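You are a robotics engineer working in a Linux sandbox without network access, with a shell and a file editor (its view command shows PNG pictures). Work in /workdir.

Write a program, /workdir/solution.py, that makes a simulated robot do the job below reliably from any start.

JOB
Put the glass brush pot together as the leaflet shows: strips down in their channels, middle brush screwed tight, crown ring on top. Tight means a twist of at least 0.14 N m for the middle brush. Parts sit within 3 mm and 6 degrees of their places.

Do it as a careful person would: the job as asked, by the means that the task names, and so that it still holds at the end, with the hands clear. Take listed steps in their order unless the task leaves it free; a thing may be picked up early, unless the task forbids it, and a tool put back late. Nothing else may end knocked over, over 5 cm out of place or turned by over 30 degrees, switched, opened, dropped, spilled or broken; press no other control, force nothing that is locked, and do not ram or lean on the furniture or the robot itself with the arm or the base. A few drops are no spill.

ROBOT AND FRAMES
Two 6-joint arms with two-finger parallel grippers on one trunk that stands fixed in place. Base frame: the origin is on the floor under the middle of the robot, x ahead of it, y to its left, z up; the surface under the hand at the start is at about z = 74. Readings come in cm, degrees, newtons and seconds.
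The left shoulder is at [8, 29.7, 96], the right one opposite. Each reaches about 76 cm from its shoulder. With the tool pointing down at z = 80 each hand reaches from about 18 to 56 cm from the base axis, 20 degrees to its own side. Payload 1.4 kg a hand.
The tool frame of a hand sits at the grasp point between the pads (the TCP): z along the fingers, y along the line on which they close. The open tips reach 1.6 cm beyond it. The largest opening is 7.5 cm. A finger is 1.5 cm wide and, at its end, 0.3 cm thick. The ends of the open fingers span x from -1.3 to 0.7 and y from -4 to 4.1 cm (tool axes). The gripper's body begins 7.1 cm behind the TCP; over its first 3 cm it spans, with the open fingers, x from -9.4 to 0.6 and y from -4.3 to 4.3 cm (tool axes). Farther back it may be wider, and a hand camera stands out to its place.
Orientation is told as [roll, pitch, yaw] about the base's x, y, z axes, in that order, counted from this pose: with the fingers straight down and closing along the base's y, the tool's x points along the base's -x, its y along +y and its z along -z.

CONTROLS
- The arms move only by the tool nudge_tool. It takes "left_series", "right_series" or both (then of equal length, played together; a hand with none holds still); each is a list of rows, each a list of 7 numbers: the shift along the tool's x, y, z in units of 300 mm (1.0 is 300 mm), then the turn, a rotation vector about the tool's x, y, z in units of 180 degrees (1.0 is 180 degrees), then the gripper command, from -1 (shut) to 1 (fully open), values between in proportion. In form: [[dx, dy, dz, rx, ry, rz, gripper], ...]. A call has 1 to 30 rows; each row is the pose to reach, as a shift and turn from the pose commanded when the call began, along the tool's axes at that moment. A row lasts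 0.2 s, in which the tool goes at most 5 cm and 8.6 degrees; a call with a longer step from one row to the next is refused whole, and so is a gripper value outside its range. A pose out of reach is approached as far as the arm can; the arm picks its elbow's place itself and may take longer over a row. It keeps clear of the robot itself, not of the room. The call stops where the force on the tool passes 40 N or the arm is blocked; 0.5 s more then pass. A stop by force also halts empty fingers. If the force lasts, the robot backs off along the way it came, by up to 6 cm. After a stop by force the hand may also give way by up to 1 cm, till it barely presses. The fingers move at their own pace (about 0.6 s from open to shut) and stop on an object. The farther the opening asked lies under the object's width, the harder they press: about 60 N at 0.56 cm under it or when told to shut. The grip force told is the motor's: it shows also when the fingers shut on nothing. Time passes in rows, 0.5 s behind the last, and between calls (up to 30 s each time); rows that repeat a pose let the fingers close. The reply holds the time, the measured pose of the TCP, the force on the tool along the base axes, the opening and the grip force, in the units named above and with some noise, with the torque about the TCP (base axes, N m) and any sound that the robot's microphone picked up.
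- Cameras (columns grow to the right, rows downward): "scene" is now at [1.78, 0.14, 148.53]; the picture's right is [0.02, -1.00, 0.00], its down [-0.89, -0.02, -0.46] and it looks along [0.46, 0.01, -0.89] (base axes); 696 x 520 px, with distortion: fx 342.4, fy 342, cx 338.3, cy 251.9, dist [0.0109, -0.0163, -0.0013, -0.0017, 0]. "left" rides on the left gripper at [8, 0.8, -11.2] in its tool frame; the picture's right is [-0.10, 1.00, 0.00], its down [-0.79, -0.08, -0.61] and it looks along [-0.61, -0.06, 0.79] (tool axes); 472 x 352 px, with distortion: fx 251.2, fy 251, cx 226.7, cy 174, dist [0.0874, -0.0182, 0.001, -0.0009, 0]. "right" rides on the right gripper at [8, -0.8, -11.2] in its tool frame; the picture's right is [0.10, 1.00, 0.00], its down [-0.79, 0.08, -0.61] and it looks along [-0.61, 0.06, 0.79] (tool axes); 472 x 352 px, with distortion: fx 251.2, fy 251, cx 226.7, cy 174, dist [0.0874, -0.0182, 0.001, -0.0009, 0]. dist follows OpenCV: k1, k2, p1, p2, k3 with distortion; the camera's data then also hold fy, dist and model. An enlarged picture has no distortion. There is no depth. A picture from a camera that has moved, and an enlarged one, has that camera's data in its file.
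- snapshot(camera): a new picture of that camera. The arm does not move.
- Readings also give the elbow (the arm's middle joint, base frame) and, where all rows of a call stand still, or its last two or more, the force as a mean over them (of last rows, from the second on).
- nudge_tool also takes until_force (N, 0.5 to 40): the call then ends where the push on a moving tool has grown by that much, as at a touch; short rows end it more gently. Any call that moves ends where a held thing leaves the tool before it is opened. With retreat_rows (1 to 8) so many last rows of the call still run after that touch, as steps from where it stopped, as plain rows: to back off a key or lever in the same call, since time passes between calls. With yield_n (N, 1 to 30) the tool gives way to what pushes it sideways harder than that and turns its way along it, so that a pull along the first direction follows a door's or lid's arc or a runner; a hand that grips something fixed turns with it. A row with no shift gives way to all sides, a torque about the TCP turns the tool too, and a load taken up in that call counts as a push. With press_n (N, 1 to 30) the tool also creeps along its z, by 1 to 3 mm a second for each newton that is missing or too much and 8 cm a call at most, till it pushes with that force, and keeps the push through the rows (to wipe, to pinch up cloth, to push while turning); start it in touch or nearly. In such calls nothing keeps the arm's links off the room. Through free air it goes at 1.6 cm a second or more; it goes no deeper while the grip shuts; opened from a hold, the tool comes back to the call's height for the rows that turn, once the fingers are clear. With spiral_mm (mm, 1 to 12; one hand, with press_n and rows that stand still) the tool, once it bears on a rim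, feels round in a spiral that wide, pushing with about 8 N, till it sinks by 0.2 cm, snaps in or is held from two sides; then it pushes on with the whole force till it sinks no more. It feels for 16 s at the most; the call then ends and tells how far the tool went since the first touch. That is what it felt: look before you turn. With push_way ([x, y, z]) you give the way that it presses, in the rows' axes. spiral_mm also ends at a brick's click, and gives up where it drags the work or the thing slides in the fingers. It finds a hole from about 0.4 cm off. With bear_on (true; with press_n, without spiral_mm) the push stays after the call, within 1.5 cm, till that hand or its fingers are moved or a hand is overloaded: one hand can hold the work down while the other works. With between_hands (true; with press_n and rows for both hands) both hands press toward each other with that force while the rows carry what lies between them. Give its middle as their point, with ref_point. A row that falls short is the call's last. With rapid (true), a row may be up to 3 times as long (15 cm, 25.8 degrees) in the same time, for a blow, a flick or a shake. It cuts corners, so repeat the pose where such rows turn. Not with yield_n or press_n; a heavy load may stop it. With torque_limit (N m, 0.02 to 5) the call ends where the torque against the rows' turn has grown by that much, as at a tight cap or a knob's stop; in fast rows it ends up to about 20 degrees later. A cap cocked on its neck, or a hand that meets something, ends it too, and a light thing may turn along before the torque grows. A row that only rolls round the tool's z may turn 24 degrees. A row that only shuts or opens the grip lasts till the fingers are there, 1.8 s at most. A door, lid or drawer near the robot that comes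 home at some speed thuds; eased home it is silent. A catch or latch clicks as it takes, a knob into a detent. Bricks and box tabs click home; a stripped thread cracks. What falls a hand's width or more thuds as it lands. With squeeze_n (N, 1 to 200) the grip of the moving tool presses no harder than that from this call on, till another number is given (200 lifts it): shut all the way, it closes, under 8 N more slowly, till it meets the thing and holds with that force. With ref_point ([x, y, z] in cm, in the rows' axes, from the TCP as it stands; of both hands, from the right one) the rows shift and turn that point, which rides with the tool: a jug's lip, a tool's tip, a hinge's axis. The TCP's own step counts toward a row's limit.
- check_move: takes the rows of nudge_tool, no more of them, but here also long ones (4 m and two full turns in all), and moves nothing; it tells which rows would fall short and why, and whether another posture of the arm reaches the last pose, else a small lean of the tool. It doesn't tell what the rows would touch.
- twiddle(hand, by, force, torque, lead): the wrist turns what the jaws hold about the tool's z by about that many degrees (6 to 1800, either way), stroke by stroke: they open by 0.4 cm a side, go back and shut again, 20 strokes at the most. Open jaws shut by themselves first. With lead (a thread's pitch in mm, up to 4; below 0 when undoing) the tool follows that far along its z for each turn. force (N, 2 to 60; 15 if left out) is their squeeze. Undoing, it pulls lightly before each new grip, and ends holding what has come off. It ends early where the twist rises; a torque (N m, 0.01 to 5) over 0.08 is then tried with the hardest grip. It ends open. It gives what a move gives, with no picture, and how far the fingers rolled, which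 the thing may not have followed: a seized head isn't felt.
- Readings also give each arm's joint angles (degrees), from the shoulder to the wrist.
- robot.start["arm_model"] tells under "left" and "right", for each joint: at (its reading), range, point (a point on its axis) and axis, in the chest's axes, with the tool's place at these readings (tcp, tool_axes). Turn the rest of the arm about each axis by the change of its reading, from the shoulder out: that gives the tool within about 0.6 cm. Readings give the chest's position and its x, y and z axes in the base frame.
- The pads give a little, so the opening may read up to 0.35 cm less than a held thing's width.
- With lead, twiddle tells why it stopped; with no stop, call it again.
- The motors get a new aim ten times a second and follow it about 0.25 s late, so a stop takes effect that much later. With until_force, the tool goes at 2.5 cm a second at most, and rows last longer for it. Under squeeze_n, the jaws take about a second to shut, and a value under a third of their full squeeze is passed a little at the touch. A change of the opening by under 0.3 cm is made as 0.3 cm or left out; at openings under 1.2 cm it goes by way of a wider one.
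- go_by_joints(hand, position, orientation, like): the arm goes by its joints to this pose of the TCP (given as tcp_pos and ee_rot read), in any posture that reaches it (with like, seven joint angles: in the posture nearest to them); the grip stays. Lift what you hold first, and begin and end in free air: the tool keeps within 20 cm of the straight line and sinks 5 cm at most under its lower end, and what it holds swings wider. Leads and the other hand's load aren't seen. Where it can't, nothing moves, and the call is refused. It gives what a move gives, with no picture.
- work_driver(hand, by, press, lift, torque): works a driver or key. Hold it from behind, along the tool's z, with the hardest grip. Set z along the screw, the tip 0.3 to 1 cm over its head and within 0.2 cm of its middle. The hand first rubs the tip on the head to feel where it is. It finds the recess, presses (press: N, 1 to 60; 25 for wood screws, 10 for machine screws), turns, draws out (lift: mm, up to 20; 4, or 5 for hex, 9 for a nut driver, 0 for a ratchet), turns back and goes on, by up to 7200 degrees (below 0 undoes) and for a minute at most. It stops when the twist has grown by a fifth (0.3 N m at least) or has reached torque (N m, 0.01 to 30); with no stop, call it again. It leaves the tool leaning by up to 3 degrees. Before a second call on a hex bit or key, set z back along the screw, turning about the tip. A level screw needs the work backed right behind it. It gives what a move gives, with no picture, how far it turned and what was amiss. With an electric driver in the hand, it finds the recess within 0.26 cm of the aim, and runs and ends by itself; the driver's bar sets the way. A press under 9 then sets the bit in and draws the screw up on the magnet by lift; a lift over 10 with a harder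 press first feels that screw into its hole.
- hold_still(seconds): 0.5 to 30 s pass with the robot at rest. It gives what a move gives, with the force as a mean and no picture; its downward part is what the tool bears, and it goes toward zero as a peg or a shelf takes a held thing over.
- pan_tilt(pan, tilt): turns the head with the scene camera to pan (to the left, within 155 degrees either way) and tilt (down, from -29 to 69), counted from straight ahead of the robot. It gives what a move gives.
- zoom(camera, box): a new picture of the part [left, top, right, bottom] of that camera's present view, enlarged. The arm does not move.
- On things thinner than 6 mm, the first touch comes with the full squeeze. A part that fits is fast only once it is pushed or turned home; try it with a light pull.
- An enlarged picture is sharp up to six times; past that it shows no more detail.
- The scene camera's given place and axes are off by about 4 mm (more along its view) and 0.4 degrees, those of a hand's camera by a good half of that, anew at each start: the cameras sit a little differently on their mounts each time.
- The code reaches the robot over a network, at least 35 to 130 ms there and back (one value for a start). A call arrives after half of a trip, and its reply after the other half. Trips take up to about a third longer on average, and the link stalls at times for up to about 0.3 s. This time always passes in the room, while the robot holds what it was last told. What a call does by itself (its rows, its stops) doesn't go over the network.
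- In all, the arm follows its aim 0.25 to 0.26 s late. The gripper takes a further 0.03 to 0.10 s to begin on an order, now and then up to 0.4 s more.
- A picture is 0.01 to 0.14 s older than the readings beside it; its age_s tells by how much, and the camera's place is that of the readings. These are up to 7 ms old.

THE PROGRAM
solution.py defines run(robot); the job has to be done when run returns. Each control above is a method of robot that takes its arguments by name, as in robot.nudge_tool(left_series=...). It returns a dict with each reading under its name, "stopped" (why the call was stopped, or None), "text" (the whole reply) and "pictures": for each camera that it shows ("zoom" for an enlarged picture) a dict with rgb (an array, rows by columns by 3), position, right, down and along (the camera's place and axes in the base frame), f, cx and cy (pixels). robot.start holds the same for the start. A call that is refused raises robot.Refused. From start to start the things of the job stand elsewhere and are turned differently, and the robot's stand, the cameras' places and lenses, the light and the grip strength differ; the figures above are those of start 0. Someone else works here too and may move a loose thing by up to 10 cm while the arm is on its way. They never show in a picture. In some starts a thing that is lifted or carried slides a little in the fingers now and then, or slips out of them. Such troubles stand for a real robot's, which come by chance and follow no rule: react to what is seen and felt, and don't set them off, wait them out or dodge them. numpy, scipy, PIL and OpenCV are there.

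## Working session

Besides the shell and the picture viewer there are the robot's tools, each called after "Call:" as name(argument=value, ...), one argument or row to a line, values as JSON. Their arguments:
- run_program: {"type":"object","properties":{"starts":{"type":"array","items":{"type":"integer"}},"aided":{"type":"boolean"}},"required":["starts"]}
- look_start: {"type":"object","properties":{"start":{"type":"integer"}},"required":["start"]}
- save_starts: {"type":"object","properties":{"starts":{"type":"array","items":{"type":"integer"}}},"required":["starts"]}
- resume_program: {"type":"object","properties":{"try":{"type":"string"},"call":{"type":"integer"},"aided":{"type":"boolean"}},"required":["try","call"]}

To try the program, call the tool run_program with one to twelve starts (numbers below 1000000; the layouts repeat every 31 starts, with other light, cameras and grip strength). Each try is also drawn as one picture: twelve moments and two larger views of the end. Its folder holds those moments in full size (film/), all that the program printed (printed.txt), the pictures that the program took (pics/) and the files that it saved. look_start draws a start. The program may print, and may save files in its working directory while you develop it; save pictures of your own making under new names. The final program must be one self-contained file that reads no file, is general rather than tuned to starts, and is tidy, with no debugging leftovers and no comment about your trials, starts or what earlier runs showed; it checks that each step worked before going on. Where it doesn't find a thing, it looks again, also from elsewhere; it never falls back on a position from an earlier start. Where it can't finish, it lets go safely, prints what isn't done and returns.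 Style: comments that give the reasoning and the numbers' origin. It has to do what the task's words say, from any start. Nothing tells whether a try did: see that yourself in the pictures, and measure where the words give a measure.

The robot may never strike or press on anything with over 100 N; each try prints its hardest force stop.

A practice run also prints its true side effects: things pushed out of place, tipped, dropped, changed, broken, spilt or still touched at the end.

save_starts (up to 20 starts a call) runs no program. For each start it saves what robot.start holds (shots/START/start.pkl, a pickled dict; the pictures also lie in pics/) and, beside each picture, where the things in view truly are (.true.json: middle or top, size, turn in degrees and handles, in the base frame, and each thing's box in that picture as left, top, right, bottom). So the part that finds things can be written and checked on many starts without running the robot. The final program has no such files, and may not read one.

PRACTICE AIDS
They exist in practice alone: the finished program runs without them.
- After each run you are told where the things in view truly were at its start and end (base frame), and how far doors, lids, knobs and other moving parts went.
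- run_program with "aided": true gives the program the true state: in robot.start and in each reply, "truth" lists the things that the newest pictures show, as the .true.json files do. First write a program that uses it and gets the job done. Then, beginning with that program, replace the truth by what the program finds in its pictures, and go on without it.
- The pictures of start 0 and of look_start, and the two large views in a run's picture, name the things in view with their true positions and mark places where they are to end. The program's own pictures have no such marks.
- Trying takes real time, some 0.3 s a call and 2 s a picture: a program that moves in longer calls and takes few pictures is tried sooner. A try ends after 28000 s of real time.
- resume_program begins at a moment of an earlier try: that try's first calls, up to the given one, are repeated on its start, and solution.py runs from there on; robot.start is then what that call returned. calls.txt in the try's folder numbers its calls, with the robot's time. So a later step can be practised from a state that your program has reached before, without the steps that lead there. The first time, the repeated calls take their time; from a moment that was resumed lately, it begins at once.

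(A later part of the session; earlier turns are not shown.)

```bash
cd /workdir && wc -l src/*.py && cat src/f_survey.py
```

```text
   197 src/a_geometry.py
   184 src/b_arm.py
   411 src/c_vision.py
   283 src/d_parts.py
   273 src/e_rig.py
   375 src/f_survey.py
   284 src/g_plan.py
   336 src/h_job.py
  2343 total

# ---------------------------------------------------------------- calibrating and finding things

def area(near, far, right, left, top=TABLE + 4):
    return Block((near, right, TABLE), (far, left, top))


# All that the arms can reach of the table, and its two halves, which overlap by a strip's length.
TABLE_AREA, LEFT_AREA, RIGHT_AREA = area(15, 100, -68, 64), area(15, 80, -14, 64), area(15, 76, -68, 2)
# Until all things are known, the arms stay above the tallest of them, the brush on its peg.
UNEXPLORED = area(15, 100, -75, 70, top=TABLE + 14)
# Spreads of a grasp in the tool's axes: as it comes out of a pick (a part pivots most easily about
# the line on which the fingers close), once it has been measured, and after it has slid.
GRIPPED, MEASURED, SLID = spread(0.4, (2.5, 6, 2.5)), spread(0.08, 0.6), spread((1.0, 0.4, 1.0), (4, 20, 4))


def largest_patch(mask):
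    """The pixels (column, row) of a mask's largest piece."""
    solid = cv2.morphologyEx(np.uint8(mask), cv2.MORPH_OPEN, np.ones((3, 3)))
    count, labels, stats, _ = cv2.connectedComponentsWithStats(solid)
    if count < 2:
        return np.zeros((0, 2))
    return np.argwhere(labels == 1 + stats[1:, cv2.CC_STAT_AREA].argmax())[:, ::-1]


class Surveyor:
    """Fills the bench with what the cameras find."""

    def __init__(self, rig):
        self.rig, self.bench = rig, rig.bench
        self.overviews = {}          # the head's last picture of each half of the table
        self.correction = np.eye(4)  # takes the watching camera from its reckoned pose to its true one

    def settle_in(self):
        """Find the pot and the furniture, and calibrate the head's camera and both arms on the pot."""
        rig = self.rig
        rig.park(blocks=[PLATE, MAST, UNEXPLORED])
        for pan, tilt in ((0, 58), (15, 50), (-15, 64)):
            rig.robot.pan_tilt(pan=pan, tilt=tilt)
            rig.head = camera_pose(rig.robot.snapshot(camera="scene")["pictures"]["scene"])
            found = self.find_pot(spread((1, 1, 0.5), (0.6, 0.6, 8)))
            if found:
                break
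        else:
            raise Setback("the pot isn't to be seen")
        # The pot stands level at a known height, and that corrects the camera's given pose.
        correction = turn_onto(found.pose[:3, 2], UP, rig.head[:3, 3])
        correction[Z, 3] += Pot.RIM - (correction @ found.pose)[Z, 3]
        rig.head = correction @ rig.head
        self.bench.pot, self.bench.furniture = Thing(POT, correction @ found.pose), []
        self.find_furniture()
        for arm in rig.arms:
            self.calibrate(arm)

    def find_pot(self, covariance, least=0.75):
        """Fit the rim where the largest teal patch is; None unless this share of it is borne out."""
        wide = self.rig.picture(None, TABLE_AREA.corners(), 0)
        patch = largest_patch(wide.map(tealness) > 0.5)
        if len(patch) < 500:
            return None
        x, y, _ = wide.at_height(patch.mean(0), Pot.RIM + Pot.FLOOR / 2)
        rough = shift(x, y, Pot.RIM)
        close = self.rig.picture(None, placed(rough, POT.rim), 2.0)
        found = max((fit(POT, [close], rough @ spin(Z, turn), covariance, 1.0) for turn in range(0, 60, 12)),
                    key=lambda found: found.share)
        return found if found.share > least else None

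    def rim_picture(self, camera, margin):
        """A picture of the pot's rim, in which the parts count as hiding it too."""
        picture = self.rig.picture(camera, placed(self.bench.pot.pose, POT.rim), margin)
        picture.blockers = np.vstack([self.rig.bodies(self.rig.arms)] + [
            placed_balls(thing.pose, thing.part.balls) for thing in self.bench.seated + self.bench.loose])
        return picture

    def pot_now(self, share):
        """Where the head sees the pot; None unless this share of its rim is near its known pose."""
        pot = self.bench.pot.pose
        found = fit(POT, [self.rim_picture(None, 2.0)], pot, spread((0.3, 0.3, 0.01), (0.02, 0.02, 3)), 0.5)
        # With most of its 372 edge points hidden, the rim tells of no change.
        if found.tried < 150:
            return pot
        return found.pose if found.share > share else None

    def check_pot(self):
        """Make sure that nobody has moved the pot."""
        # Hands and parts hide more of the rim than their models say; a pot that is elsewhere matches next to nowhere.
        pot = self.pot_now(0.2)
        if pot is None or distance(pot, self.bench.pot.pose)[0] > 0.3:
            raise Setback("the pot has been moved")

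    def follow_pot(self):
        """The pot is loose too: note where it stands now, with all that it holds."""
        bench, pose = self.bench, self.pot_now(0.55)
        if pose is None:
            found = self.find_pot(spread((1, 1, 0.01), (0.02, 0.02, 8)), 0.45)
            if not found:
                return
            pose = min(found.pose @ spin(Z, np.arange(0, 360, 60)), key=lambda pose: distance(pose, bench.pot.pose)[1])
        # Less than this is the scatter of the fit.
        if np.any(np.array(distance(pose, bench.pot.pose)) > (0.08, 0.7)):
            change = pose @ inverse(bench.pot.pose)
            for thing in [bench.pot] + bench.seated:
                thing.pose = change @ thing.pose

    def find_furniture(self):
        """What the arms must keep clear of: the leaflet behind the pot, a tray on either side of it, and a cloth."""
        bench = self.bench
        wide = self.rig.picture(None, TABLE_AREA.corners(), 0)
        x, y, _ = bench.pot.pose[:3, 3]
        behind = shadow(wide, [area(x + 10, x + 45, y - 30, y + 30, TABLE + 20).corners()])
        poses = Evidence(LEAFLET, [wide], [bench.covered(wide)]).hunt(behind, TABLE, 1000, 12)
        bench.furniture += [Thing(LEAFLET, pose) for pose in poses[:1]]
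        for tray, side in ((STRIP_TRAY, area(22, 75, y + 10, 55)), (RING_TRAY, area(22, 75, -62, y - 10))):
            picture = self.rig.picture(None, side.corners(), 3)
            unknown = bench.covered(picture) | (picture.map(redness) > 0.5)
            poses = Evidence(tray, [picture], [unknown]).hunt(shadow(picture, [side.corners()]), TABLE, 1500, 20)
            level = spread((1, 1, 0.02), (0.05, 0.05, 3))
            bench.furniture += [Thing(tray, fit(tray, [picture], pose, level, 0.8).pose) for pose in poses[:1]]
        cloth = largest_patch((wide.map(blueness) > 0.5) & shadow(wide, [TABLE_AREA.corners()]))
        if len(cloth) > 500:
            # A heap: low at its hem, and about 9 cm high from 5 cm farther in.
            low, high = np.percentile(wide.at_height(cloth, TABLE + 1.5)[:, :2], (1.5, 98.5), axis=0)
            bench.cloth = [area(low[X] + inset, high[X] - inset, low[Y] + inset, high[Y] - inset, TABLE + height)
                           for inset, height in ((1, 2), (3, 5), (6, 9))]

    def calibrate(self, arm):
        """Look at the pot from five postures, each unlike the earlier ones."""
        rig, pot = self.rig, self.bench.pot
        blocks = self.bench.blocks() + [UNEXPLORED]
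        visited, arm.sightings, arm.errors = [], [], 0 * arm.errors
        while len(arm.sightings) < 5:
            if len(visited) == 10:
                raise Setback(f"the {arm.name} camera doesn't make out the pot")
            postures, _, shares = rig.viewpoints(arm, placed(pot.pose, POT.rim), (24, 40), (38, 80))
            # The first looks are the most uncertain: they keep farther off and take in more.
            early = len(arm.sightings) < 2
            scores = 100 * shares - length(postures - arm.joints) / 3
            if visited:
                scores += length((postures[:, None] - np.array(visited)) * (1, 1, 1, 1, 1, 0.6)).min(1)
            rig.go_to_best(arm, postures, scores, 5.0 if early else 3.5, blocks)
            visited.append(arm.joints)
            picture = rig.picture(arm, pot.corners, 5.0) if early else self.rim_picture(arm, 2.5)
            # A pot that is shifted now would pass for an error of the arm.
            self.check_pot()
            self.sight_pot(arm, picture)
        rig.travel(arm, arm.parked, blocks=blocks)
        self.check_pot()

    def sight_pot(self, arm, picture):
        """Fit the pot in a hand camera's picture. That calibrates the arm, and tells the camera's true pose."""
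        pot, known = self.bench.pot.pose, len(arm.sightings)
        expected = pot
        # An arm that isn't calibrated yet is some degrees off, so the pot's colour has to point the way.
        if known < 2:
            patch = largest_patch(picture.map(tealness) > 0.5)
            outline = np.argwhere(shadow(picture, [self.bench.pot.corners]))[:, ::-1]
            if len(patch) < 500 or len(outline) < 500:
                return None
            expected = turn_onto(*unit(picture.rays([outline.mean(0), patch.mean(0)])), picture.eye) @ pot
        cm, degrees = (1.0, 3.0) if known < 3 else (0.5, 1.5) if known < 5 else (0.25, 0.7)
        found = search(POT, [picture], expected, spread(cm, degrees), 1.2 * cm, 25, 0.8)
        if found.share < 0.65 or found.count < 100:
            return None
        arm.calibrate(picture, pot, found.pose, found.covariance)
        return pot @ inverse(found.pose) @ picture.pose

    def update(self, part, count):
        """See to it that the bench knows where this many loose parts of the kind lie, or as many as are seen."""
        for side in (LEFT_AREA, RIGHT_AREA)[::1 if part is STRIP else -1]:
            for _ in range(2):
                self.rig.park()
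                wide = self.rig.picture(None, side.corners(), 0)
                # Other parts that have gone from their places are found again too: they are obstacles.
                for other in self.forget(wide, side) - {part}:
                    self.gather(other, other.count, None, wide, side)
                anything = self.gather(part, count, None, wide, side)
                if len(self.bench.known(part)) >= count:
                    return
                if not anything:
                    break
        if not self.bench.known(part):
            self.scout(part)

    def forget(self, wide, side):
        """Drop the things at which the picture has changed by more than a square cm, and tell their kinds."""
        before, self.overviews[side] = self.overviews.get(side, wide), wide
        plain, kinds = ~(wide.hidden() | before.hidden()), set()
        for thing in list(self.bench.loose):
            skin = thing.part.skins[0]
            changed = (abs(wide.map(skin.colour) - before.map(skin.colour)) > 0.6) & plain
            inside = shadow(wide, [block.corners() for block in thing.blocks])
            if (changed & inside).sum() > max(1, 0.02 * skin.area) * wide.scale(thing.pose[:3, 3]) ** 2:
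                self.bench.loose.remove(thing)
                kinds.add(thing.part)
        return kinds

    def scout(self, part):
        """The plate, the pot and the cloth hide some of the table from the head: go over it with the hands' cameras."""
        rig = self.rig
        x, y, _ = self.bench.pot.pose[:3, 3]
        # Patches that together cover the table along the plate, behind the pot, and toward its far corners.
        spots = [(26, 28), (x + 12, y + 8), (26, 0), (62, 36), (40, 52), (x + 10, y - 16), (26, -28), (50, -46)]
        for x, y in sorted(spots, key=lambda spot: (spot[1] < -5) == (part is STRIP)):
            arm, patch = rig.left if y > -5 else rig.right, area(x - 14, x + 14, y - 16, y + 16)
            rig.travel(rig.other(arm), rig.other(arm).parked)
            postures, eyes, shares = rig.viewpoints(arm, patch.corners(), (32, 48), (40, 90))
            scores = 40 * shares - length(eyes[:, :2] - (x, y))
            rig.go_to_best(arm, postures, scores, 2.0, self.bench.blocks() + [UNEXPLORED])
            self.gather(part, 1, arm, rig.picture(arm, patch.corners(), 6), TABLE_AREA)
            if self.bench.known(part):
                return

    def gather(self, part, count, camera, wide, side):
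        """Examine all that looks like the part in a wide picture; tell whether there was anything."""
        where, covered = shadow(wide, [side.corners()]), self.bench.covered(wide)
        suspects = []
        while len(self.bench.known(part)) + len(suspects) < count:
            evidence = Evidence(part, [wide], [covered])
            poses = evidence.hunt(where, part.floor)
            if not poses or evidence.likeness(poses[0][None])[0] < part.faint:
                break
            rough = Thing(part, poses[0])
            covered = covered | shadow(wide, [block.corners() for block in rough.blocks], 1)
            suspects.append((rough, self.rig.picture(camera, rough.corners, 3.0)))
        for rough, first in suspects:
            self.examine(rough, first)
        return bool(suspects)

    def examine(self, rough, first):
        """One picture leaves depth and slant open, and a strip's ends look alike: look from other sides too."""
        rig, bench, part = self.rig, self.bench, rough.part
        middle = placed(rough.pose, [part.middle])[0]
        arm = rig.left if middle[Y] > -3 else rig.right
        points = placed(rough.pose, np.vstack([part.balls[::3, :3], part.corners[::4]]))
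        pictures, best = [first], None
        for _ in range(2):
            postures, eyes, shares = rig.viewpoints(arm, points, (28, 42), (35, 85))
            earlier = unit(np.array([picture.eye for picture in pictures]) - middle)
            apart = np.degrees(np.arccos(np.minimum(unit(eyes - middle) @ earlier.T, 1))).min(1)
            sights = np.linspace(middle, eyes, 12, axis=1)[:, 1:]
            open_view = room(bench.blocks(), np.concatenate([sights, np.zeros_like(sights[..., :1])], -1))
            # All of it in view, 45 degrees off the earlier sights, past the other things, close by, and soon reached.
            scores = (60 * shares - abs(apart - 45) / 2 + 6 * np.minimum(open_view, 1.5) - length(eyes - middle) / 2
                      - abs(postures - arm.joints) @ REACH_PER_DEGREE / 15)
            rig.go_to_best(arm, postures, scores, 2.0, bench.blocks() + [UNEXPLORED])
            pictures.append(rig.picture(arm, rough.corners, 4.0))
            found = self.locate(rough, pictures)
            if found and (best is None or found.share > best.share):
                best = found
            if best and best.share > 0.8 * part.clear:
                break
        if best:
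            # The hand's camera knows best where things lie for that hand; nothing lies below the table.
            pose = best.seen[1]
            pose = shift(z=max(TABLE - placed(pose, part.corners)[:, Z].min(), 0)) @ pose
            bench.loose.append(Thing(part, pose, doubt=ramp(best.share / part.clear, 0.8, 0.3)))

    def locate(self, rough, pictures):
        """The fit that all the pictures bear out best, near the rough pose; None if it is no such part."""
        part = rough.part
        evidence = Evidence(part, pictures, [self.bench.covered(picture) for picture in pictures])
        poses = evidence.hunt(shadow(pictures[0], [rough.corners]), part.floor)
        found = evidence.judge(poses, spread(0.5, (5, 5, 15)), 0.3) if poses else None
        return found if found and found.likeness > part.faint and found.share > 0.3 * part.clear else None

    def recognise(self, part, pictures, expected, covariance, without=None, slack=0.01):
        """Find a part again near where it is expected."""
        others = [block.corners() for thing in self.bench.loose + self.bench.seated
                  if thing.part is part and thing is not without for block in thing.blocks]
        evidence = Evidence(part, pictures, [picture.hidden() | shadow(picture, others) for picture in pictures])
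        poses = [expected] + evidence.around(expected, covariance)[:3]
        return evidence.judge(poses, covariance, slack, expected)

    def last_look(self, arm, thing):
        """The pose of a thing that a hand is about to take, as that hand's camera sees it from close by."""
        rig, part, giver = self.rig, thing.part, self.rig.other(arm)
        pictures, doubts = [rig.picture(arm, thing.corners, 2.0)], [carried(spread(0.35, 3), shift(*part.middle))]
        if giver.part:
            pictures.append(rig.picture(None, thing.corners, 4.0))
            doubts = [carried(doubt, inverse(giver.grasp)) for doubt in (spread(0.5, (3, 8, 3)), SLID)]
        for doubt in doubts:
            found = self.recognise(part, pictures, thing.pose, doubt, thing, slack=0.3)
            # Seen from the bristles' side, a strip may show no outline at all; its colours then have to vouch for it.
            if found.share > 0.45 * part.clear or (found.tried < 15 and found.likeness > 0):
                return found.pose
        raise Setback(f"the {part.name} isn't where it was")

    def watch(self, arm, seat, unlike=None):
        """Take the other hand's camera to where it sees, from the side, how the arm's part meets the pot."""
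        rig, part, watcher = self.rig, arm.part, self.rig.other(arm)
        entry = seat[:3, 3] + part.entry * UP
        body = part.balls[np.linspace(0, len(part.balls) - 1, 8).astype(int), :3]
        marks = np.vstack([placed(arm.tool @ arm.grasp, body), placed(self.bench.pot.pose, POT.rim[::2]), [entry] * 3])
        postures, eyes, shares = rig.viewpoints(watcher, marks, (22, 38), part.watched_from)
        holder, sights = arm.balls(arm.joints), unit(eyes - entry)
        scores = np.array([-40 * blocked(eye, marks, holder).mean() for eye in eyes]) + 60 * shares
        scores -= length(eyes - entry) / 3
        if unlike is not None:
            scores += 40 * np.minimum(length(np.cross(sights, unit(unlike - entry))), 0.85)
        elif part is STRIP:
            # Across the head's line of sight, and above all along the blade, where the slot is narrow.
            # Rather from the bristles' side: at a grazing angle the blade's back shines and loses its colour.
            inward = sights @ seat[:3, X]
            scores += 10 * length(np.cross(sights, unit(rig.head[:3, 3] - entry))) - 25 * (inward - 0.15) ** 2
            scores -= 6 * (abs(inward + 0.17) < 0.2)
        for thing in self.bench.seated:
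            scores -= 4 * np.maximum(2.5 - length(np.cross(placed(thing.pose, [(0, 0, 12.2)]) - entry, sights)), 0)
        # The holder's arm needs room on its way down too.
        lowered = arm.balls(arm.solve(shift(z=-part.entry / 2) @ arm.tool @ shift(z=-STANDOFF / 2)))
        scores -= 20 * np.maximum(5 - ball_gap(watcher.balls(postures), lowered), 0)
        # Where the pot isn't made out, the calibrated arm still tells the camera's pose to about 0.2 cm.
        # That is enough for all but the strips.
        self.correction = np.eye(4)
        for _ in range(2 if part is STRIP else 1):
            rig.go_to_best(watcher, postures, scores, 2.5, self.bench.blocks())
            picture = self.rim_picture(watcher, 1.5)
            true = self.sight_pot(watcher, picture)
            if true is not None:
                self.correction = true @ inverse(watcher.camera(watcher.joints, watcher.play))
                return
            scores -= 30 * (length(eyes - picture.eye) < 10)

    def at_pot(self, camera, points):
        """A picture of what stands over the pot, by the watching hand or (camera is None) by the head."""
        picture = self.rig.picture(camera, points[points[:, Z] > Pot.RIM - 6], 2.0)
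        picture.lowest = Pot.RIM
        if camera:
            picture.pose = self.correction @ picture.pose
        return picture

    def see_held(self, arm, doubts, earlier=()):
        """Find the arm's part over the pot; what that differs from the readings is put down to the grasp.

        The doubts are the spreads of the grasp to try in turn. Earlier pictures count too if the arm hasn't moved.
        """
        part, expected = arm.part, arm.tool @ arm.grasp
        pictures = [self.at_pot(camera, placed(expected, part.balls[:, :3])) for camera in (self.rig.other(arm), None)]
        for doubt in doubts:
            found = self.recognise(part, pictures + list(earlier), expected, carried(doubt, inverse(arm.grasp)))
            if found.share > 0.55 * part.clear:
                arm.grasp = inverse(arm.tool) @ found.pose
                return found, pictures[0]
        raise Setback(f"the {part.name} isn't where the hand should hold it")

    def measure_grasp(self, arm, seat):
        """Look from two sides at the part that hovers over a seat: with the head or, where the hand hides it, twice."""
        self.watch(arm, seat)
        grasp = arm.grasp
        found, first = self.see_held(arm, (GRIPPED, SLID))
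        # The brush's frayed outline tells too little from above, however much of it is seen.
        if found.counts[1] < 25 or arm.part is BRUSH:
            self.watch(arm, seat, unlike=first.eye)
            arm.grasp = between(grasp, arm.grasp, 0.5)
            self.see_held(arm, (GRIPPED, SLID), [first])

    def find_seated(self, part):
        """Ask the head which seats hold a part; one that sticks out or lies askew counts as loose."""
        rig, bench = self.rig, self.bench
        rig.park()
        self.follow_pot()
        picture = self.at_pot(None, placed(bench.pot.pose, tube(0, 7, 0, 4).corners()))
        bench.seated = [thing for thing in bench.seated if thing.part is not part]
        bench.loose = [thing for thing in bench.loose if not bench.in_pot(thing)]
        free = []
        for index, seat in enumerate(bench.pot.pose @ part.seats[:part.count]):
            found = search(part, [picture], seat, part.leeway, 0.5, 15, 0.85 * part.clear)
            miss = inverse(seat) @ found.pose
            if found.share < 0.6 * part.clear or found.count < 15:
                free.append(index)
            elif length(miss[:2, 3]) < 0.3 and abs(miss[Z, 3]) < part.proud and miss[Z, Z] > np.cos(np.radians(4)):
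                bench.seated.append(Thing(part, found.pose))
            else:
                free.append(index)
                bench.loose.append(Thing(part, found.pose))
        return free
```

```bash
cd /workdir && cat src/g_plan.py
```

```text
# ---------------------------------------------------------------- choosing grips

STANDOFF = 6.0  # a hand comes to a grip, and leaves it, this far along its fingers
LIFT = 7.0      # takes a part over the holders, and the brush off its peg
WIDE = 4.0      # the fingers open this much more than its width to leave a part on the table
SWEEP = 6.0     # length of a stroke that pushes a strip along the table
HANDY = 36.0    # this far from its foot, an arm can close its hand from all sides
HOVER = 2.0     # above its entry a part is first looked at


class Hold:
    """An arm's grip on a part, and how wide its fingers open for it."""

    def __init__(self, arm, pose, width, opening):
        self.arm, self.pose, self.width, self.opening = arm, pose, width, opening


class Planner:
    """Rates grips by the room that they leave. Scores are points, and -inf where a grip can't be had."""

    def __init__(self, rig):
        self.rig, self.bench = rig, rig.bench
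        self.mishaps = []  # tool poses at which something went wrong
        self.places_known = {}

    def gaps(self, arm, tools, openings, blocks):
        """The arm's least gap at each pose; beyond the fingers it has to keep 0.6 cm more."""
        balls = arm.balls(arm.solve(tools), np.broadcast_to(openings, tools.shape[:-2]))
        balls[..., 3] += 0.6 * (balls[..., 3] > 1)
        return np.minimum(room(blocks, balls), own_gap(balls) + 1.2)

    def ease(self, arm, tools):
        """Up to three points for joints far from their ends all along a way (the second axis)."""
        least = joint_room(arm.solve(tools)).min(1)
        return np.where(least > 3, np.minimum(least, 15) / 5, -np.inf)

    def dread(self, tools):
        """Points off for being near an earlier mishap."""
        points = np.zeros(tools.shape[:-2])
        for mishap in self.mishaps:
            cm, degrees = distance(mishap, tools)
            points += 3 * np.exp(-(cm / 3) ** 2 - (degrees / 35) ** 2)
        return points

    def picks(self, arm, thing, grips):
        """For each of the grips, the score of picking the thing up, and the best way to do so."""
        part, blocks = thing.part, self.bench.blocks(without=thing)
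        poses = (part.turns[:, None] @ grips.poses).reshape(-1, 4, 4)
        tools, widths = thing.pose @ poses, np.tile(grips.widths, len(part.turns))
        way = tools[:, None] @ shift(z=-np.array([0, 1.5, 3.5, STANDOFF]))
        scores = self.ease(arm, np.concatenate([way, shift(z=LIFT) @ tools[:, None]], 1))
        scores[room([], placed_balls(tools, hand_balls(widths))) < 0] = -np.inf
        # The fingers open as wide as there is room for, by up to 1.2 cm a side, with 0.4 to spare.
        spare, live = np.zeros(len(tools)), np.flatnonzero(scores > -np.inf)
        for side in (0.2, 0.6, 1.1, 1.6):
            gaps = self.gaps(arm, way[live], widths[live, None] + 2 * side, blocks).min(1, initial=9)
            if side == 0.2:
                scores[live] += 5 * np.minimum(gaps, 0.35)
            live = live[gaps > 0]
            spare[live] = side
        scores = np.where(spare > 0.2, scores + 2.5 * spare - self.dread(tools) - 6 * thing.doubt, -np.inf)
        # What lies under something else had better wait.
        above = [block for other in self.bench.loose if other is not thing for block in other.blocks]
        if room(above, placed_balls(shift(z=np.array([1.5, 3.0])) @ thing.pose, part.balls)).min() < -0.2:
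            scores -= 4
        # Between equals, the nearer arm takes it.
        scores -= length(thing.pose[:3, 3] - arm.foot[:3, 3]) / 40
        count = len(grips.poses)
        best = scores.reshape(-1, count).argmax(0) * count + np.arange(count)
        holds = [Hold(arm, poses[k], widths[k], widths[k] + 2 * max(spare[k] - 0.4, 0.4)) for k in best]
        return scores[best] - grips.costs, holds

    def places(self, arm, part, seats, poses, widths):
        """For seats (rows) and grips (columns), the score of putting the part in, and the height to let go at."""
        heights = np.unique(np.minimum([0.0, 0.7, 1.5, 2.5, 4.0, 6.0], part.drop))
        blocks = self.bench.blocks(loose=False)
        if part is RING:
            blocks.append(tube(-1.6, 1.6, Pot.FLOOR, Pot.KNOB).at(self.bench.pot.pose))
        tools = (seats[:, None] @ poses).reshape(-1, 4, 4)
        widths = np.tile(widths, len(seats))
        way = shift(z=np.linspace(part.drop, part.entry + HOVER + 0.5, 3)) @ tools[:, None]
        scores, release = np.full((2, len(tools)), -np.inf)
        ease = self.ease(arm, way)
        live = np.flatnonzero(ease > -np.inf)
        live = live[self.gaps(arm, way[live], widths[live, None], blocks).min(1, initial=9) > 0.2]
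        for height in heights[::-1]:
            out = shift(z=height) @ tools[live, None] @ shift(z=-np.array([0, 2.0, STANDOFF]))
            points = np.minimum(ease[live], self.ease(arm, out))
            live, out, points = (values[points > -np.inf] for values in (live, out, points))
            free = self.gaps(arm, out, widths[live, None] + 1.2, blocks).min(1, initial=9) > 0.15
            live = live[free]
            scores[live], release[live] = points[free] - 0.5 * height, height
        # It helps if the head sees the entry past the hand.
        for index in np.flatnonzero(scores > -np.inf) if part is STRIP else ():
            entry = placed(seats[index // len(poses)], [(0, 0, part.entry), (0, 0, part.entry + 3)])
            scores[index] -= blocked(self.rig.head[:3, 3], entry, arm.balls(arm.solve(way[index, -1]), 2.0)).mean()
        return scores.reshape(len(seats), -1), release.reshape(len(seats), -1)

    def all_places(self, arm, part):
        """places for all seats and grips of a part; they are worked out anew only if the pot has moved."""
        seats, grips = self.bench.pot.pose @ part.seats, part.grips
        key = arm, part, self.bench.pot.pose.tobytes()
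        if key not in self.places_known:
            self.places_known[key] = self.places(arm, part, seats, grips.poses, grips.widths)[0]
        return self.places_known[key] - self.dread(seats[:, None] @ grips.poses)

    def onward(self, arm, part, free, passes):
        """all_places for the free seats, if a strip may change hands so many times first, at four points each."""
        scores, grips = self.all_places(arm, part)[free], part.grips
        if part is not STRIP or not passes:
            return scores
        others = self.onward(self.rig.other(arm), part, free, passes - 1) - grips.costs
        return np.maximum(scores, np.where(grips.partners, others[:, None], -np.inf).max(2) - 4)

    def prospects(self, thing, free):
        """For each of the free seats, the best score of getting a loose thing there, and the hold to begin with."""
        totals, holds = [], []
        for arm in self.rig.arms:
            scores, its_holds = self.picks(arm, thing, thing.part.grips)
            # At worst, it is laid down at a better place and picked up anew.
            totals.append(scores + np.maximum(self.onward(arm, thing.part, free, 2), -12))
            holds += its_holds
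        totals = np.hstack(totals)
        return totals.max(1), [holds[index] for index in totals.argmax(1)]

    def choose(self, part, free):
        """Which loose part to take next, how, and for which of the free seats; None if none can be gripped."""
        things = self.bench.known(part)
        if not things:
            return None
        scores, holds = zip(*(self.prospects(thing, free) for thing in things))
        # Seats are dealt out so that the sum is best, and then the surest pair goes first.
        table = np.maximum(scores, -50)
        row, column = max(zip(*linear_sum_assignment(table, maximize=True)), key=lambda pair: table[pair])
        return (things[row], holds[row][column], free[column]) if table[row, column] > -50 else None

    def choose_roughly(self, least):
        """A loose strip and a rough grip on it that scores more than the least; or None."""
        choice = None
        for thing in self.bench.known(STRIP):
            for arm in self.rig.arms:
                scores, holds = self.picks(arm, thing, STRIP.rough_grips)
                if scores.max() > least:
                    least, choice = scores.max(), (thing, holds[scores.argmax()])
        return choice

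    def sweeps(self, arm, thing):
        """Scores and poses (start, middle, end) of random strokes by which shut fingers push a strip into reach."""
        blocks, balls = self.bench.blocks(without=thing), placed_balls(thing.pose, STRIP.balls)
        x, y, _ = balls[:, :3].mean(0) - arm.foot[:3, 3]
        outward = np.degrees(np.arctan2(y, x))
        spots, heights, askew, slants, turns, rolls = self.rig.random.uniform(
            (1.5, 0.6, -50, 0, -50, -120), (11.5, 1.5, 50, 65, 50, 120), (6000, 6)).T
        ways = spin(Z, outward + askew + 180 * (np.hypot(x, y) > HANDY))[:, :3, X]
        tips = placed(thing.pose, np.outer(spots, UP) + (STRIP.middle[X], 0, 0))
        tips[:, Z] = thing.corners[:, Z].min() + heights
        attitudes = spin(Z, outward + turns) @ spin(Y, -slants) @ spin(Z, rolls) @ TOOL_DOWN
        tools = shift(*tips.T) @ attitudes @ shift(z=-FINGERTIP)
        # The fingers come down as near behind the strip as they can without touching it.
        behind, near = np.full(len(tools), 1.5), np.ones(len(tools), bool)
        for _ in range(12):
            hands = placed_balls((shift(*-behind * ways.T) @ tools)[near], hand_balls(0.0))
            near[near] = room(thing.blocks, hands, 0) < 0.4
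            behind += 0.4 * near
        strokes = shift(*(np.array([0, SWEEP / 2, SWEEP]) - behind[:, None]) * ways.T[..., None]) @ tools[:, None]
        points = self.ease(arm, np.concatenate([strokes, shift(z=LIFT) @ strokes], 1))
        live = np.flatnonzero((points > -np.inf) & ~near)
        # Pushed off its middle, a rod also turns: its radius of gyration is 3.7 cm.
        levers = (spots[live, None] - STRIP.middle[Z]) / 3.7
        moves = (SWEEP - 1) * (1 + levers * (STRIP.balls[:, Z] - STRIP.middle[Z]) / 3.7) / (1 + levers ** 2)
        left = room(blocks, balls + moves[..., None] * np.c_[ways, 0 * spots][live, None], 0)
        gaps = self.gaps(arm, strokes[live], 0.0, blocks).min(1, initial=9)
        # The lower and nearer the fingertips, the surer they catch the strip.
        scores = points[live] + np.minimum(left, 2) + 2 * np.minimum(gaps, 1) - behind[live] - 2 * heights[live]
        # The strip mustn't be pushed into anything, nor along its own length.
        free = (gaps > 0.2) & (left > min(room(blocks, balls, 0), 0) - 0.1)
        free &= abs(ways[live] @ thing.pose[:3, Z]) < 0.7
        return (scores - self.dread(strokes[live, 0]))[free], strokes[live[free]]

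    def choose_sweep(self):
        """A loose strip, an arm, and the start and end of its best stroke; or None."""
        best, choice = -np.inf, None
        for thing in self.bench.known(STRIP):
            for arm in self.rig.arms:
                scores, strokes = self.sweeps(arm, thing)
                if scores.max(initial=-np.inf) > best:
                    best, choice = scores.max(), (thing, arm, *strokes[scores.argmax(), ::2])
        return choice

    def seat_for(self, arm, free, wanted):
        """The seat that the arm can put its part in as it holds it, and the height to let go at; or None."""
        seats = self.bench.pot.pose @ arm.part.seats[free]
        scores, release = self.places(arm, arm.part, seats, inverse(arm.grasp)[None], np.array([arm.gap]))
        scores = scores[:, 0] - self.dread(seats @ inverse(arm.grasp)) + 2 * (np.array(free) == wanted)
        best = scores.argmax()
        # A strip that is held poorly for all seats is better passed on.
        return (free[best], release[best, 0]) if scores[best] > (-2 if arm.part is STRIP else -np.inf) else None

    def meeting(self, giver, free, wanted, passes):
        """Where the giver is to hold its part, and how the other hand takes it there; None if that leads to no seat."""
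        part, taker, grips = giver.part, self.rig.other(giver), giver.part.grips
        scores = self.onward(taker, part, free, passes - 1) + 2 * (np.array(free) == wanted)[:, None]
        scores = scores.max(0) - grips.costs
        # The two hands need room for each other as the one comes and the other goes.
        out = shift(z=-np.array([0, 2.0, STANDOFF]))
        given = placed_balls(inverse(giver.grasp) @ out, hand_balls(np.full(3, giver.gap + 2.0)))
        coming = placed_balls(grips.poses[:, None] @ out, hand_balls(np.tile(grips.widths[:, None] + 2.4, 3)))
        for balls in (given, coming):
            balls[..., 3] += 0.5 * (balls[..., 3] > 1)
        gaps = np.array([min(ball_gap(given[0], balls).min(), ball_gap(given, balls[0]).min()) for balls in coming])
        scores = np.where(gaps > 0.5, scores + np.minimum(gaps, 2.5), -np.inf)
        # The hands meet above the table, so that nothing falls far, and not above the pot.
        random, blocks = self.rig.random, self.bench.blocks()
        middles = random.uniform((32, -12, TABLE + 10), (56, 32, TABLE + 26), (12000, 3))
        middles = middles[length((middles - self.bench.pot.pose[:3, 3])[:, :2]) > 14]
        poses = frame(Rotation.random(len(middles), random).as_matrix(), middles) @ shift(*-part.middle)
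        giving = self.ease(giver, (poses @ inverse(giver.grasp))[:, None] @ out[::2])
        poses, giving = poses[giving > 0], giving[giving > 0]
        for grip in [grip for grip in np.argsort(-scores)[:60] if scores[grip] > -np.inf]:
            tools = poses @ grips.poses[grip]
            points = giving + self.ease(taker, tools[:, None] @ out[::2]) - self.dread(tools) - poses[:, 2, 3] / 15
            for best in [best for best in np.argsort(-points)[:40] if points[best] > -np.inf]:
                arms = [arm.balls(arm.solve(tool @ out[::2]), 4.0)
                        for arm, tool in ((giver, poses[best] @ inverse(giver.grasp)), (taker, tools[best]))]
                apart = min(ball_gap(a[:, None, :11], b).min() for a, b in (arms, arms[::-1]))
                clear = min(room(blocks, np.vstack(arms)).min(), room(blocks, placed_balls(poses[best], part.balls)))
                if min(apart, clear, own_gap(np.vstack(arms)).min() + 2) > 2.5:
                    return poses[best], Hold(taker, grips.poses[grip], grips.widths[grip], grips.widths[grip] + 2.4)
        return None

    def resting_places(self, arm, tilt):
        """Random poses of the arm's part 1 cm above the table, tilted off a rest by up to so much, and their scores."""
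        part, random, blocks, count = arm.part, self.rig.random, self.bench.blocks(), 9000
        rests = [rest for rest in part.rests if part is RING or rest[Z, Z] < 0.1]
        # Anywhere in the band that the head sees and the hands reach from above.
        x, y, heading, pitch = random.uniform((31, -42, 0, -tilt), (54, 42, 360, tilt), (count, 4)).T
        poses = shift(x, y) @ spin(Z, heading) @ spin(Y, pitch) @ random.choice(rests, count)
        poses = poses @ random.choice(part.turns, count) @ shift(*-part.middle)
        poses[:, Z, 3] += TABLE + 1.0 - placed(poses, part.corners)[..., Z].min(-1)
        tools = poses @ inverse(arm.grasp)
        way = np.stack([tools, tools @ shift(z=-STANDOFF), shift(z=LIFT) @ tools], 1)
        # The fingers are side by side, and open so wide that a part can't stay wedged between them.
        live = np.flatnonzero((self.ease(arm, way) > 1) & (abs(tools[:, Z, Y]) < 0.35))[:1000]
        loads = placed_balls(shift(z=np.array([0, LIFT])) @ poses[live, None], part.balls)
        gaps = np.minimum(self.gaps(arm, way[live], arm.gap + WIDE, blocks) * 3, room(blocks, loads, 0).min(1)[:, None])
        live, gaps = live[(gaps > 0).all(1)], gaps[(gaps > 0).all(1)].min(1)
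        away = length(np.c_[x, y][live] - arm.foot[:2, 3])
        return poses[live], np.minimum(gaps, 4) - abs(away - HANDY) / 4

    def resting_place(self, arm, free):
        """The tool's pose that lays the arm's part down, where it is easily got to a free seat."""
        def prospect(pose):
            return max(self.prospects(Thing(arm.part, shift(z=-1.0) @ pose), free)[0].max(), -50)

        # A hand that holds a part lengthwise can't lay it flat; one end then has to touch down first.
        for tilt in (0, 30, 60):
            poses, points = self.resting_places(arm, tilt)
            if len(poses):
                best = max(np.argsort(-points)[:12], key=lambda index: points[index] + prospect(poses[index]))
                return poses[best] @ inverse(arm.grasp)
        raise Setback(f"there is no place to lay the {arm.part.name} down")

    def stroke(self, brush):
        """The arm that can turn the seated brush farthest at one go, and its tool's poses along that stroke."""
        grips, blocks, strokes = BRUSH.knob_grips, self.bench.blocks(without=brush), []
        clockwise = shift(z=BRUSH.THREAD / 2) @ self.bench.pot.pose @ BRUSH.seats[::-1]
        for arm in self.rig.arms:
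            for grip, cost in zip(grips.poses, grips.costs):
                tools = clockwise @ grip
                way = tools[:, None] @ shift(z=-np.array([0, STANDOFF]))
                points = self.ease(arm, way) - self.dread(tools)
                live = np.flatnonzero(points > -np.inf)
                points[live[self.gaps(arm, way[live], 5.5, blocks).min(1, initial=9) < 0.3]] = -np.inf
                for steps in (12, 9, 6, 4):
                    windows = (np.arange(len(tools))[:, None] + np.arange(steps + 1)) % len(tools)
                    best = windows[points[windows].min(1).argmax()]
                    # The steeper the hand, the smaller the circle that it has to go round.
                    strokes.append((points[best].min() + steps - 3 * cost - 2 * grip[2, 2], arm, tools[best]))
        score, arm, tools = max(strokes, key=lambda stroke: stroke[0])
        if score == -np.inf:
            raise Setback("no hand can turn the middle brush")
        return arm, tools
```

```bash
cd /workdir && cat src/h_job.py; cat dev/variants.py
```

```text
# ---------------------------------------------------------------- the job

# The stop on torque counts from the start of a stroke, where the reading is off by up to 0.1 N m;
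# 0.3 leaves the 0.14 that is asked for well behind even then.
TIGHT = 0.3
ROUGH_LEAST = 2.5  # a rough grip of fewer points is shallow and has little room to open
FUMBLES = 3  # a part that has failed to go in so often as it is held gets a fresh start on the table


class Job:
    """The steps of the leaflet, each checked before the next."""

    def __init__(self, robot):
        self.bench = Bench()
        self.rig = Rig(robot, self.bench)
        self.surveyor, self.planner = Surveyor(self.rig), Planner(self.rig)
        self.attempt = None  # the tool's pose that the present step is after
        self.fumbles = 0     # how often the part now held has been tried
        self.free = []       # the seats that are left for it
        self.undone = ["strips down in their channels", "middle brush on its post", "middle brush tight",
                       "crown ring on top"]

    def do(self):
        """Each step is allowed a few setbacks for every part that it handles."""
        self.persist(self.surveyor.settle_in, 3)
        # These two are in the arms' way from the start.
        for part in (BRUSH, RING):
            self.persist(lambda: self.surveyor.update(part, 1), 3)
        for step, setbacks in ((lambda: self.fit_all(STRIP), 20), (lambda: self.fit_all(BRUSH), 8),
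                               (self.tighten, 4), (lambda: self.fit_all(RING), 8)):
            self.persist(step, setbacks)
            self.undone.pop(0)

    def persist(self, step, setbacks):
        """Do a step, mending so many setbacks on the way."""
        for count in range(setbacks + 1):
            try:
                if count:
                    self.draw_back()
                return step()
            # A picture that shows next to nothing may also leave a fit without a solution.
            except (Setback, np.linalg.LinAlgError) as why:
                print(f"Setback: {why}.")
                if count == setbacks:
                    raise Impasse from why
                if self.attempt is not None:
                    self.planner.mishaps.append(self.attempt)
                    self.attempt = None

    @property
    def holder(self):
        return next((arm for arm in self.rig.arms if arm.part), None)

    def draw_back(self):
        """After a setback: lift a held part clear, take empty hands off what they are at, and park them."""
        rig = self.rig
        for arm in sorted(rig.arms, key=lambda arm: arm.part is not None):
            if arm.part:
                self.lift(arm, 0)
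            elif arm.engaged:
                self.let_go(arm)
        for arm in rig.arms:
            if self.holder and not arm.part:
                rig.travel(arm, arm.parked)

    def check_plan(self, part, tool):
        """A way is known to be free only near the pose that it was planned for: 2 cm, or 12 degrees at 10 cm."""
        cm, degrees = distance(self.attempt, tool)
        if cm > 2.0 or degrees > 12:
            raise Setback(f"the {part.name} has slid in the fingers")

    def take(self, hold, thing, rough=False):
        """Close a hand on a thing, which lies on the table or is in the other hand."""
        rig, arm, part = self.rig, hold.arm, thing.part
        self.attempt, arm.opening = thing.pose @ hold.pose, hold.opening
        rig.travel(arm, arm.solve(self.attempt @ shift(z=-STANDOFF)))
        # The look takes out the arm's errors, and shows whether the thing is still there.
        pose, giver = self.surveyor.last_look(arm, thing), rig.other(arm)
        if giver.part:
            giver.grasp = inverse(giver.tool) @ pose
            self.check_plan(part, pose @ hold.pose)
        elif part.apart(pose, thing.pose) > 1.8:
            raise Setback(f"the {part.name} has been moved")
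        # A rough grip turns the strip onto any of its widths as it closes; a full squeeze would flip it away.
        widths, squeeze = ((0.7, 3.1), 20) if rough else ((hold.width, hold.width), 200)
        self.close_on(arm, pose @ hold.pose, widths, squeeze)
        arm.part, giver.part = part, None
        arm.grasp = inverse(part.squared(hold.pose, arm.gap) if rough else hold.pose)

    def close_on(self, arm, tool, widths, squeeze):
        """From the standoff, go in along the fingers and shut them on something between two widths."""
        rig, arm.engaged = self.rig, True
        rig.reach(arm, tool @ shift(z=-2.5), (0.25, 0.2, 0.5))
        rig.reach(arm, tool, 0.15, pace=1.0)
        rig.grip(arm, 0, squeeze_n=squeeze)
        # The pads give by up to 0.35.
        if not widths[0] - 0.5 < arm.gap < widths[1] + 0.35:
            raise Setback(f"the fingers closed to {arm.gap:.1f} cm on something {widths[1]:.1f} cm wide")

    def let_go(self, arm, by=1.4):
        """Open the fingers a little and draw them back."""
        arm.part = None
        if arm.opening == 0:
            self.rig.grip(arm, arm.gap + by)
        arm.engaged = False
        self.rig.line(arm, arm.tool @ shift(z=-STANDOFF))

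    def lift(self, arm, height):
        """Raise the held part by that much, and in any case off the table and out of the pot."""
        held = Thing(arm.part, arm.tool @ arm.grasp)
        clear = Pot.RIM + (Pot.POST if arm.part is not STRIP else 0) + HOVER if self.bench.in_pot(held) else TABLE + 5
        height = max(height, clear - held.corners[:, Z].min())
        if height > 0.3 and self.rig.line(arm, shift(z=height) @ arm.tool):
            raise Setback(f"the {arm.part.name} didn't come along")

    def pick_up(self, part):
        """Take the loose part that is easiest to get to one of the free seats; tell which seat, if one is meant."""
        planner = self.planner
        for _ in range(5):
            self.surveyor.update(part, min(len(self.free), part.count))
            choice = planner.choose(part, self.free)
            if choice:
                self.fetch(*choice[:2])
                return choice[2]
            if part is STRIP:
                choice = planner.choose_roughly(ROUGH_LEAST)
                sweep = None if choice else planner.choose_sweep()
                if sweep:
                    self.sweep(*sweep)
                    continue
                choice = choice or planner.choose_roughly(-np.inf)
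            if choice:
                self.fetch(*choice, rough=True)
                return None
            # Perhaps they were seen wrongly: they are searched for anew.
            self.bench.loose = [thing for thing in self.bench.loose if thing.part is not part]
        print(f"No {part.name} is to be found within reach.")
        raise Impasse

    def sweep(self, thing, arm, start, end):
        """Push a strip along the table with shut fingers. Where it ends up is left to the next look."""
        rig, arm.opening, self.attempt = self.rig, 0.0, start
        rig.travel(rig.other(arm), rig.other(arm).parked)
        rig.travel(arm, arm.solve(shift(z=LIFT) @ start))
        self.bench.loose.remove(thing)
        arm.engaged = True
        rig.reach(arm, shift(z=2.5) @ start, 0.3)
        rig.reach(arm, start, 0.3, pace=1.0)
        rig.line(arm, end, pace=0.7)
        rig.line(arm, shift(z=LIFT) @ end)
        arm.engaged = False

    def fetch(self, thing, hold, rough=False):
        """Take a loose thing and lift it. If that fails, it may have shifted, and is searched for anew."""
        self.rig.travel(self.rig.other(hold.arm), self.rig.other(hold.arm).parked)
        try:
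            self.take(hold, thing, rough)
        finally:
            self.bench.loose.remove(thing)
        self.fumbles = 0
        self.lift(hold.arm, LIFT)

    def pass_on(self, pose, hold):
        """Hold the part out at that pose, and give it to the other hand."""
        rig, giver = self.rig, self.holder
        rig.travel(giver, giver.solve(pose @ inverse(giver.grasp)))
        self.take(hold, Thing(giver.part, giver.tool @ giver.grasp))
        self.let_go(giver, 2.2)
        rig.travel(giver, giver.parked)

    def get_ready(self, wanted):
        """Pass a strip from hand to hand till it is held fit for a seat; tell that seat and the release height."""
        for passes in (3, 2, 1, 0):
            choice = self.planner.seat_for(self.holder, self.free, wanted)
            if choice or not passes or self.holder.part is not STRIP:
                return choice
            meeting = self.planner.meeting(self.holder, self.free, wanted, passes)
            if not meeting:
                return None
            self.pass_on(*meeting)

    def lay_down(self):
        """Put the held part on the table, where it can be picked up with a better grip."""
        rig, arm = self.rig, self.holder
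        tool = self.planner.resting_place(arm, self.free)
        rig.travel(arm, arm.solve(shift(z=LIFT) @ tool))
        rig.line(arm, tool, pace=1.0)
        self.let_go(arm, WIDE)

    def fit_all(self, part):
        """Fill the part's seats. Which are filled is never taken on trust, but seen anew after each part."""
        for _ in range(3 * part.count + 2):
            free = self.surveyor.find_seated(part)
            if not free:
                return
            # What is round may go on at any of its turns.
            self.free = free if part is STRIP else list(range(len(part.seats)))
            wanted = None if self.holder else self.pick_up(part)
            self.fumbles += 1
            choice = self.get_ready(wanted) if self.fumbles <= FUMBLES else None
            if choice:
                self.put_in(self.holder, self.bench.pot.pose @ part.seats[choice[0]], choice[1])
            else:
                self.lay_down()
        raise Setback(f"the {part.name} doesn't stay in its place")

    def line_up(self, arm, seat):
        """Bring the part to 0.6 cm above its entry, and on the seat's axis as two cameras see it."""
        goal, tolerance = shift(z=arm.part.entry + 0.6) @ seat, np.r_[arm.part.capture, 0.25]
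        for _ in range(5):
            self.check_plan(arm.part, seat @ inverse(arm.grasp))
            self.rig.reach(arm, goal @ inverse(arm.grasp), 0.7 * tolerance, pace=0.7)
            miss = to_twist(inverse(goal) @ self.surveyor.see_held(arm, (MEASURED, GRIPPED, SLID))[0].pose)
            if (abs(miss) < np.r_[1.3 * tolerance, np.radians((1.5, 1.5, 2.5))]).all():
                return
        raise Setback(f"the {arm.part.name} doesn't come to rest over its place")

    def enter(self, arm, entry):
        """Lower the lined-up part about 2 cm past its entry, and tell whether it has gone in."""
        rig, part, grasp = self.rig, arm.part, arm.grasp

        def offset():
            return (inverse(entry) @ arm.tool @ grasp)[:3, 3]

        # A joint that sticks takes the part aside, so it is steered in short steps till it is caught.
        # Should it stand on the rim instead, these steps press the soft arm on with 6 N at most.
        pushes = 0
        for _ in range(16):
            *aside, height = offset()
            if height < -0.25 or pushes == 7:
                break
            push = height > 0.55 or (np.abs(aside) < 1.3 * np.array(part.capture)).all()
            rig.steer(arm, shift(z=height - 0.4 * push) @ entry @ inverse(grasp))
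            pushes += push
        if offset()[Z] >= -0.25:
            return False
        # A strip may bind where its taper ends; a second push then takes it through.
        for _ in range(2):
            if offset()[Z] > -1.3 and rig.line(arm, shift(z=-2.2) @ entry @ inverse(grasp), 0.6):
                return False
        seen = (inverse(entry) @ self.surveyor.see_held(arm, (GRIPPED, SLID))[0].pose)[:3, 3]
        if seen[Z] > -1.1 or (abs(seen[:2]) > part.astray).any():
            return False
        # The grasp was measured better while all of the part was in view.
        arm.grasp = grasp
        return True

    def put_in(self, arm, seat, release):
        """Enter the part, lower it to the release height and let it slide home."""
        rig, part = self.rig, arm.part
        self.attempt, entry = seat @ inverse(arm.grasp), shift(z=part.entry) @ seat
        rig.travel(arm, arm.solve(shift(z=HOVER) @ entry @ inverse(arm.grasp)))
        self.surveyor.check_pot()
        for _ in range(2):
            self.surveyor.measure_grasp(arm, seat)
            self.line_up(arm, seat)
            self.surveyor.check_pot()
            if self.enter(arm, entry):
                break
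            self.lift(arm, 0)
        else:
            raise Setback(f"the {part.name} missed its place")
        height = release + (BRUSH.THREAD if part is BRUSH else 0)
        if rig.line(arm, shift(z=height) @ seat @ inverse(arm.grasp), 1.0):
            raise Setback(f"the {part.name} met something on its way in")
        self.let_go(arm)
        self.bench.seated.append(Thing(part, seat))
        self.attempt = None

    def tighten(self):
        """Turn the knob clockwise stroke by stroke, till a stroke with a fresh grip is stopped by the torque at once.

        A hand can't stand upright over the pot, so it goes round the post's axis aslant.
        """
        self.fit_all(BRUSH)
        rig, pot = self.rig, self.bench.pot.pose
        brush = next(thing for thing in self.bench.seated if thing.part is BRUSH)
        arm, tools = self.planner.stroke(brush)
        span, width = 10 * (len(tools) - 1), BRUSH.knob_grips.widths[0]

        def go_round(degrees, down, pace, **options):
            start, lead = arm.tool, arm.aim - arm.joints

            def way(shares):
                screw = shift(z=-down * np.minimum(4 * shares, 1)) @ spin(Z, degrees * shares)
                return lead + arm.solve(pot @ screw @ inverse(pot) @ start)

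            return rig.glide(arm, way, pace, **options), distance(start, arm.tool)[1]

        self.attempt, arm.opening = tools[0], width + 2.4
        rig.travel(arm, arm.solve(tools[0] @ shift(z=-STANDOFF)))
        self.surveyor.check_pot()
        # 25 N on the knob's 3 cm carry well over the twist that is needed.
        self.close_on(arm, tools[0], (width, width), 25)
        # The thread is about three turns long; five are allowed for.
        for _ in range(5 * 360 // span):
            # Aimed 0.3 lower, the soft arm bears on the thread with about 1 N.
            stopped, turned = go_round(-span, 0.3, 3, torque_limit=TIGHT)
            if stopped and "torque" not in stopped:
                raise Setback(f"the hand was stopped as it turned the knob ({stopped})")
            # The soft wrist winds up by as much as 15 degrees before the twist is reached.
            if stopped and turned < 20:
                break
            rig.grip(arm, width + 2.4)
            go_round(turned, 0, 6)
            rig.reach(arm, tools[0], 0.2)
            rig.grip(arm, 0)
        else:
            raise Setback("the middle brush doesn't get tight")
        self.let_go(arm, 2.4)
        self.attempt = None
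        self.surveyor.find_seated(BRUSH)
        heights = [thing.pose[Z, 3] - Pot.RIM - Pot.FLOOR for thing in self.bench.seated if thing.part is BRUSH]
        if not heights or heights[0] > 0.25:
            raise Setback("the middle brush is tight before it is down")

    def wind_up(self):
        """Leave nothing in the hands, and the hands clear of everything."""
        for step in (self.draw_back, self.lay_down, self.rig.park):
            try:
                if self.holder or step != self.lay_down:
                    step()
            except Setback as why:
                print(f"Setback: {why}.")


def run(robot):
    job = Job(robot)
    try:
        job.do()
        print("The brush pot is put together.")
    except Impasse:
        job.wind_up()
        print("Not done: " + "; ".join(job.undone) + ".")

_V=np.random.default_rng().random(3)
_once=[]
@_hook(Job,'get_ready')
def _(old,self,wanted):
    r=old(self,wanted);p=self.holder.part
    if p not in _once and _V[[STRIP,BRUSH,RING].index(p)]<(0.7,0.5,0.3)[[STRIP,BRUSH,RING].index(p)] and (p is not STRIP or len(self.free)<=4):
        _once.append(p);say('VARIANT laid down',p.name,_gname(inverse(self.holder.grasp),self.holder.gap));return None
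    return r
@_hook(Planner,'resting_places')
def _(old,self,arm,tilt):
    r=old(self,arm,tilt);say('  resting places',tilt,len(r[0]));return r
```

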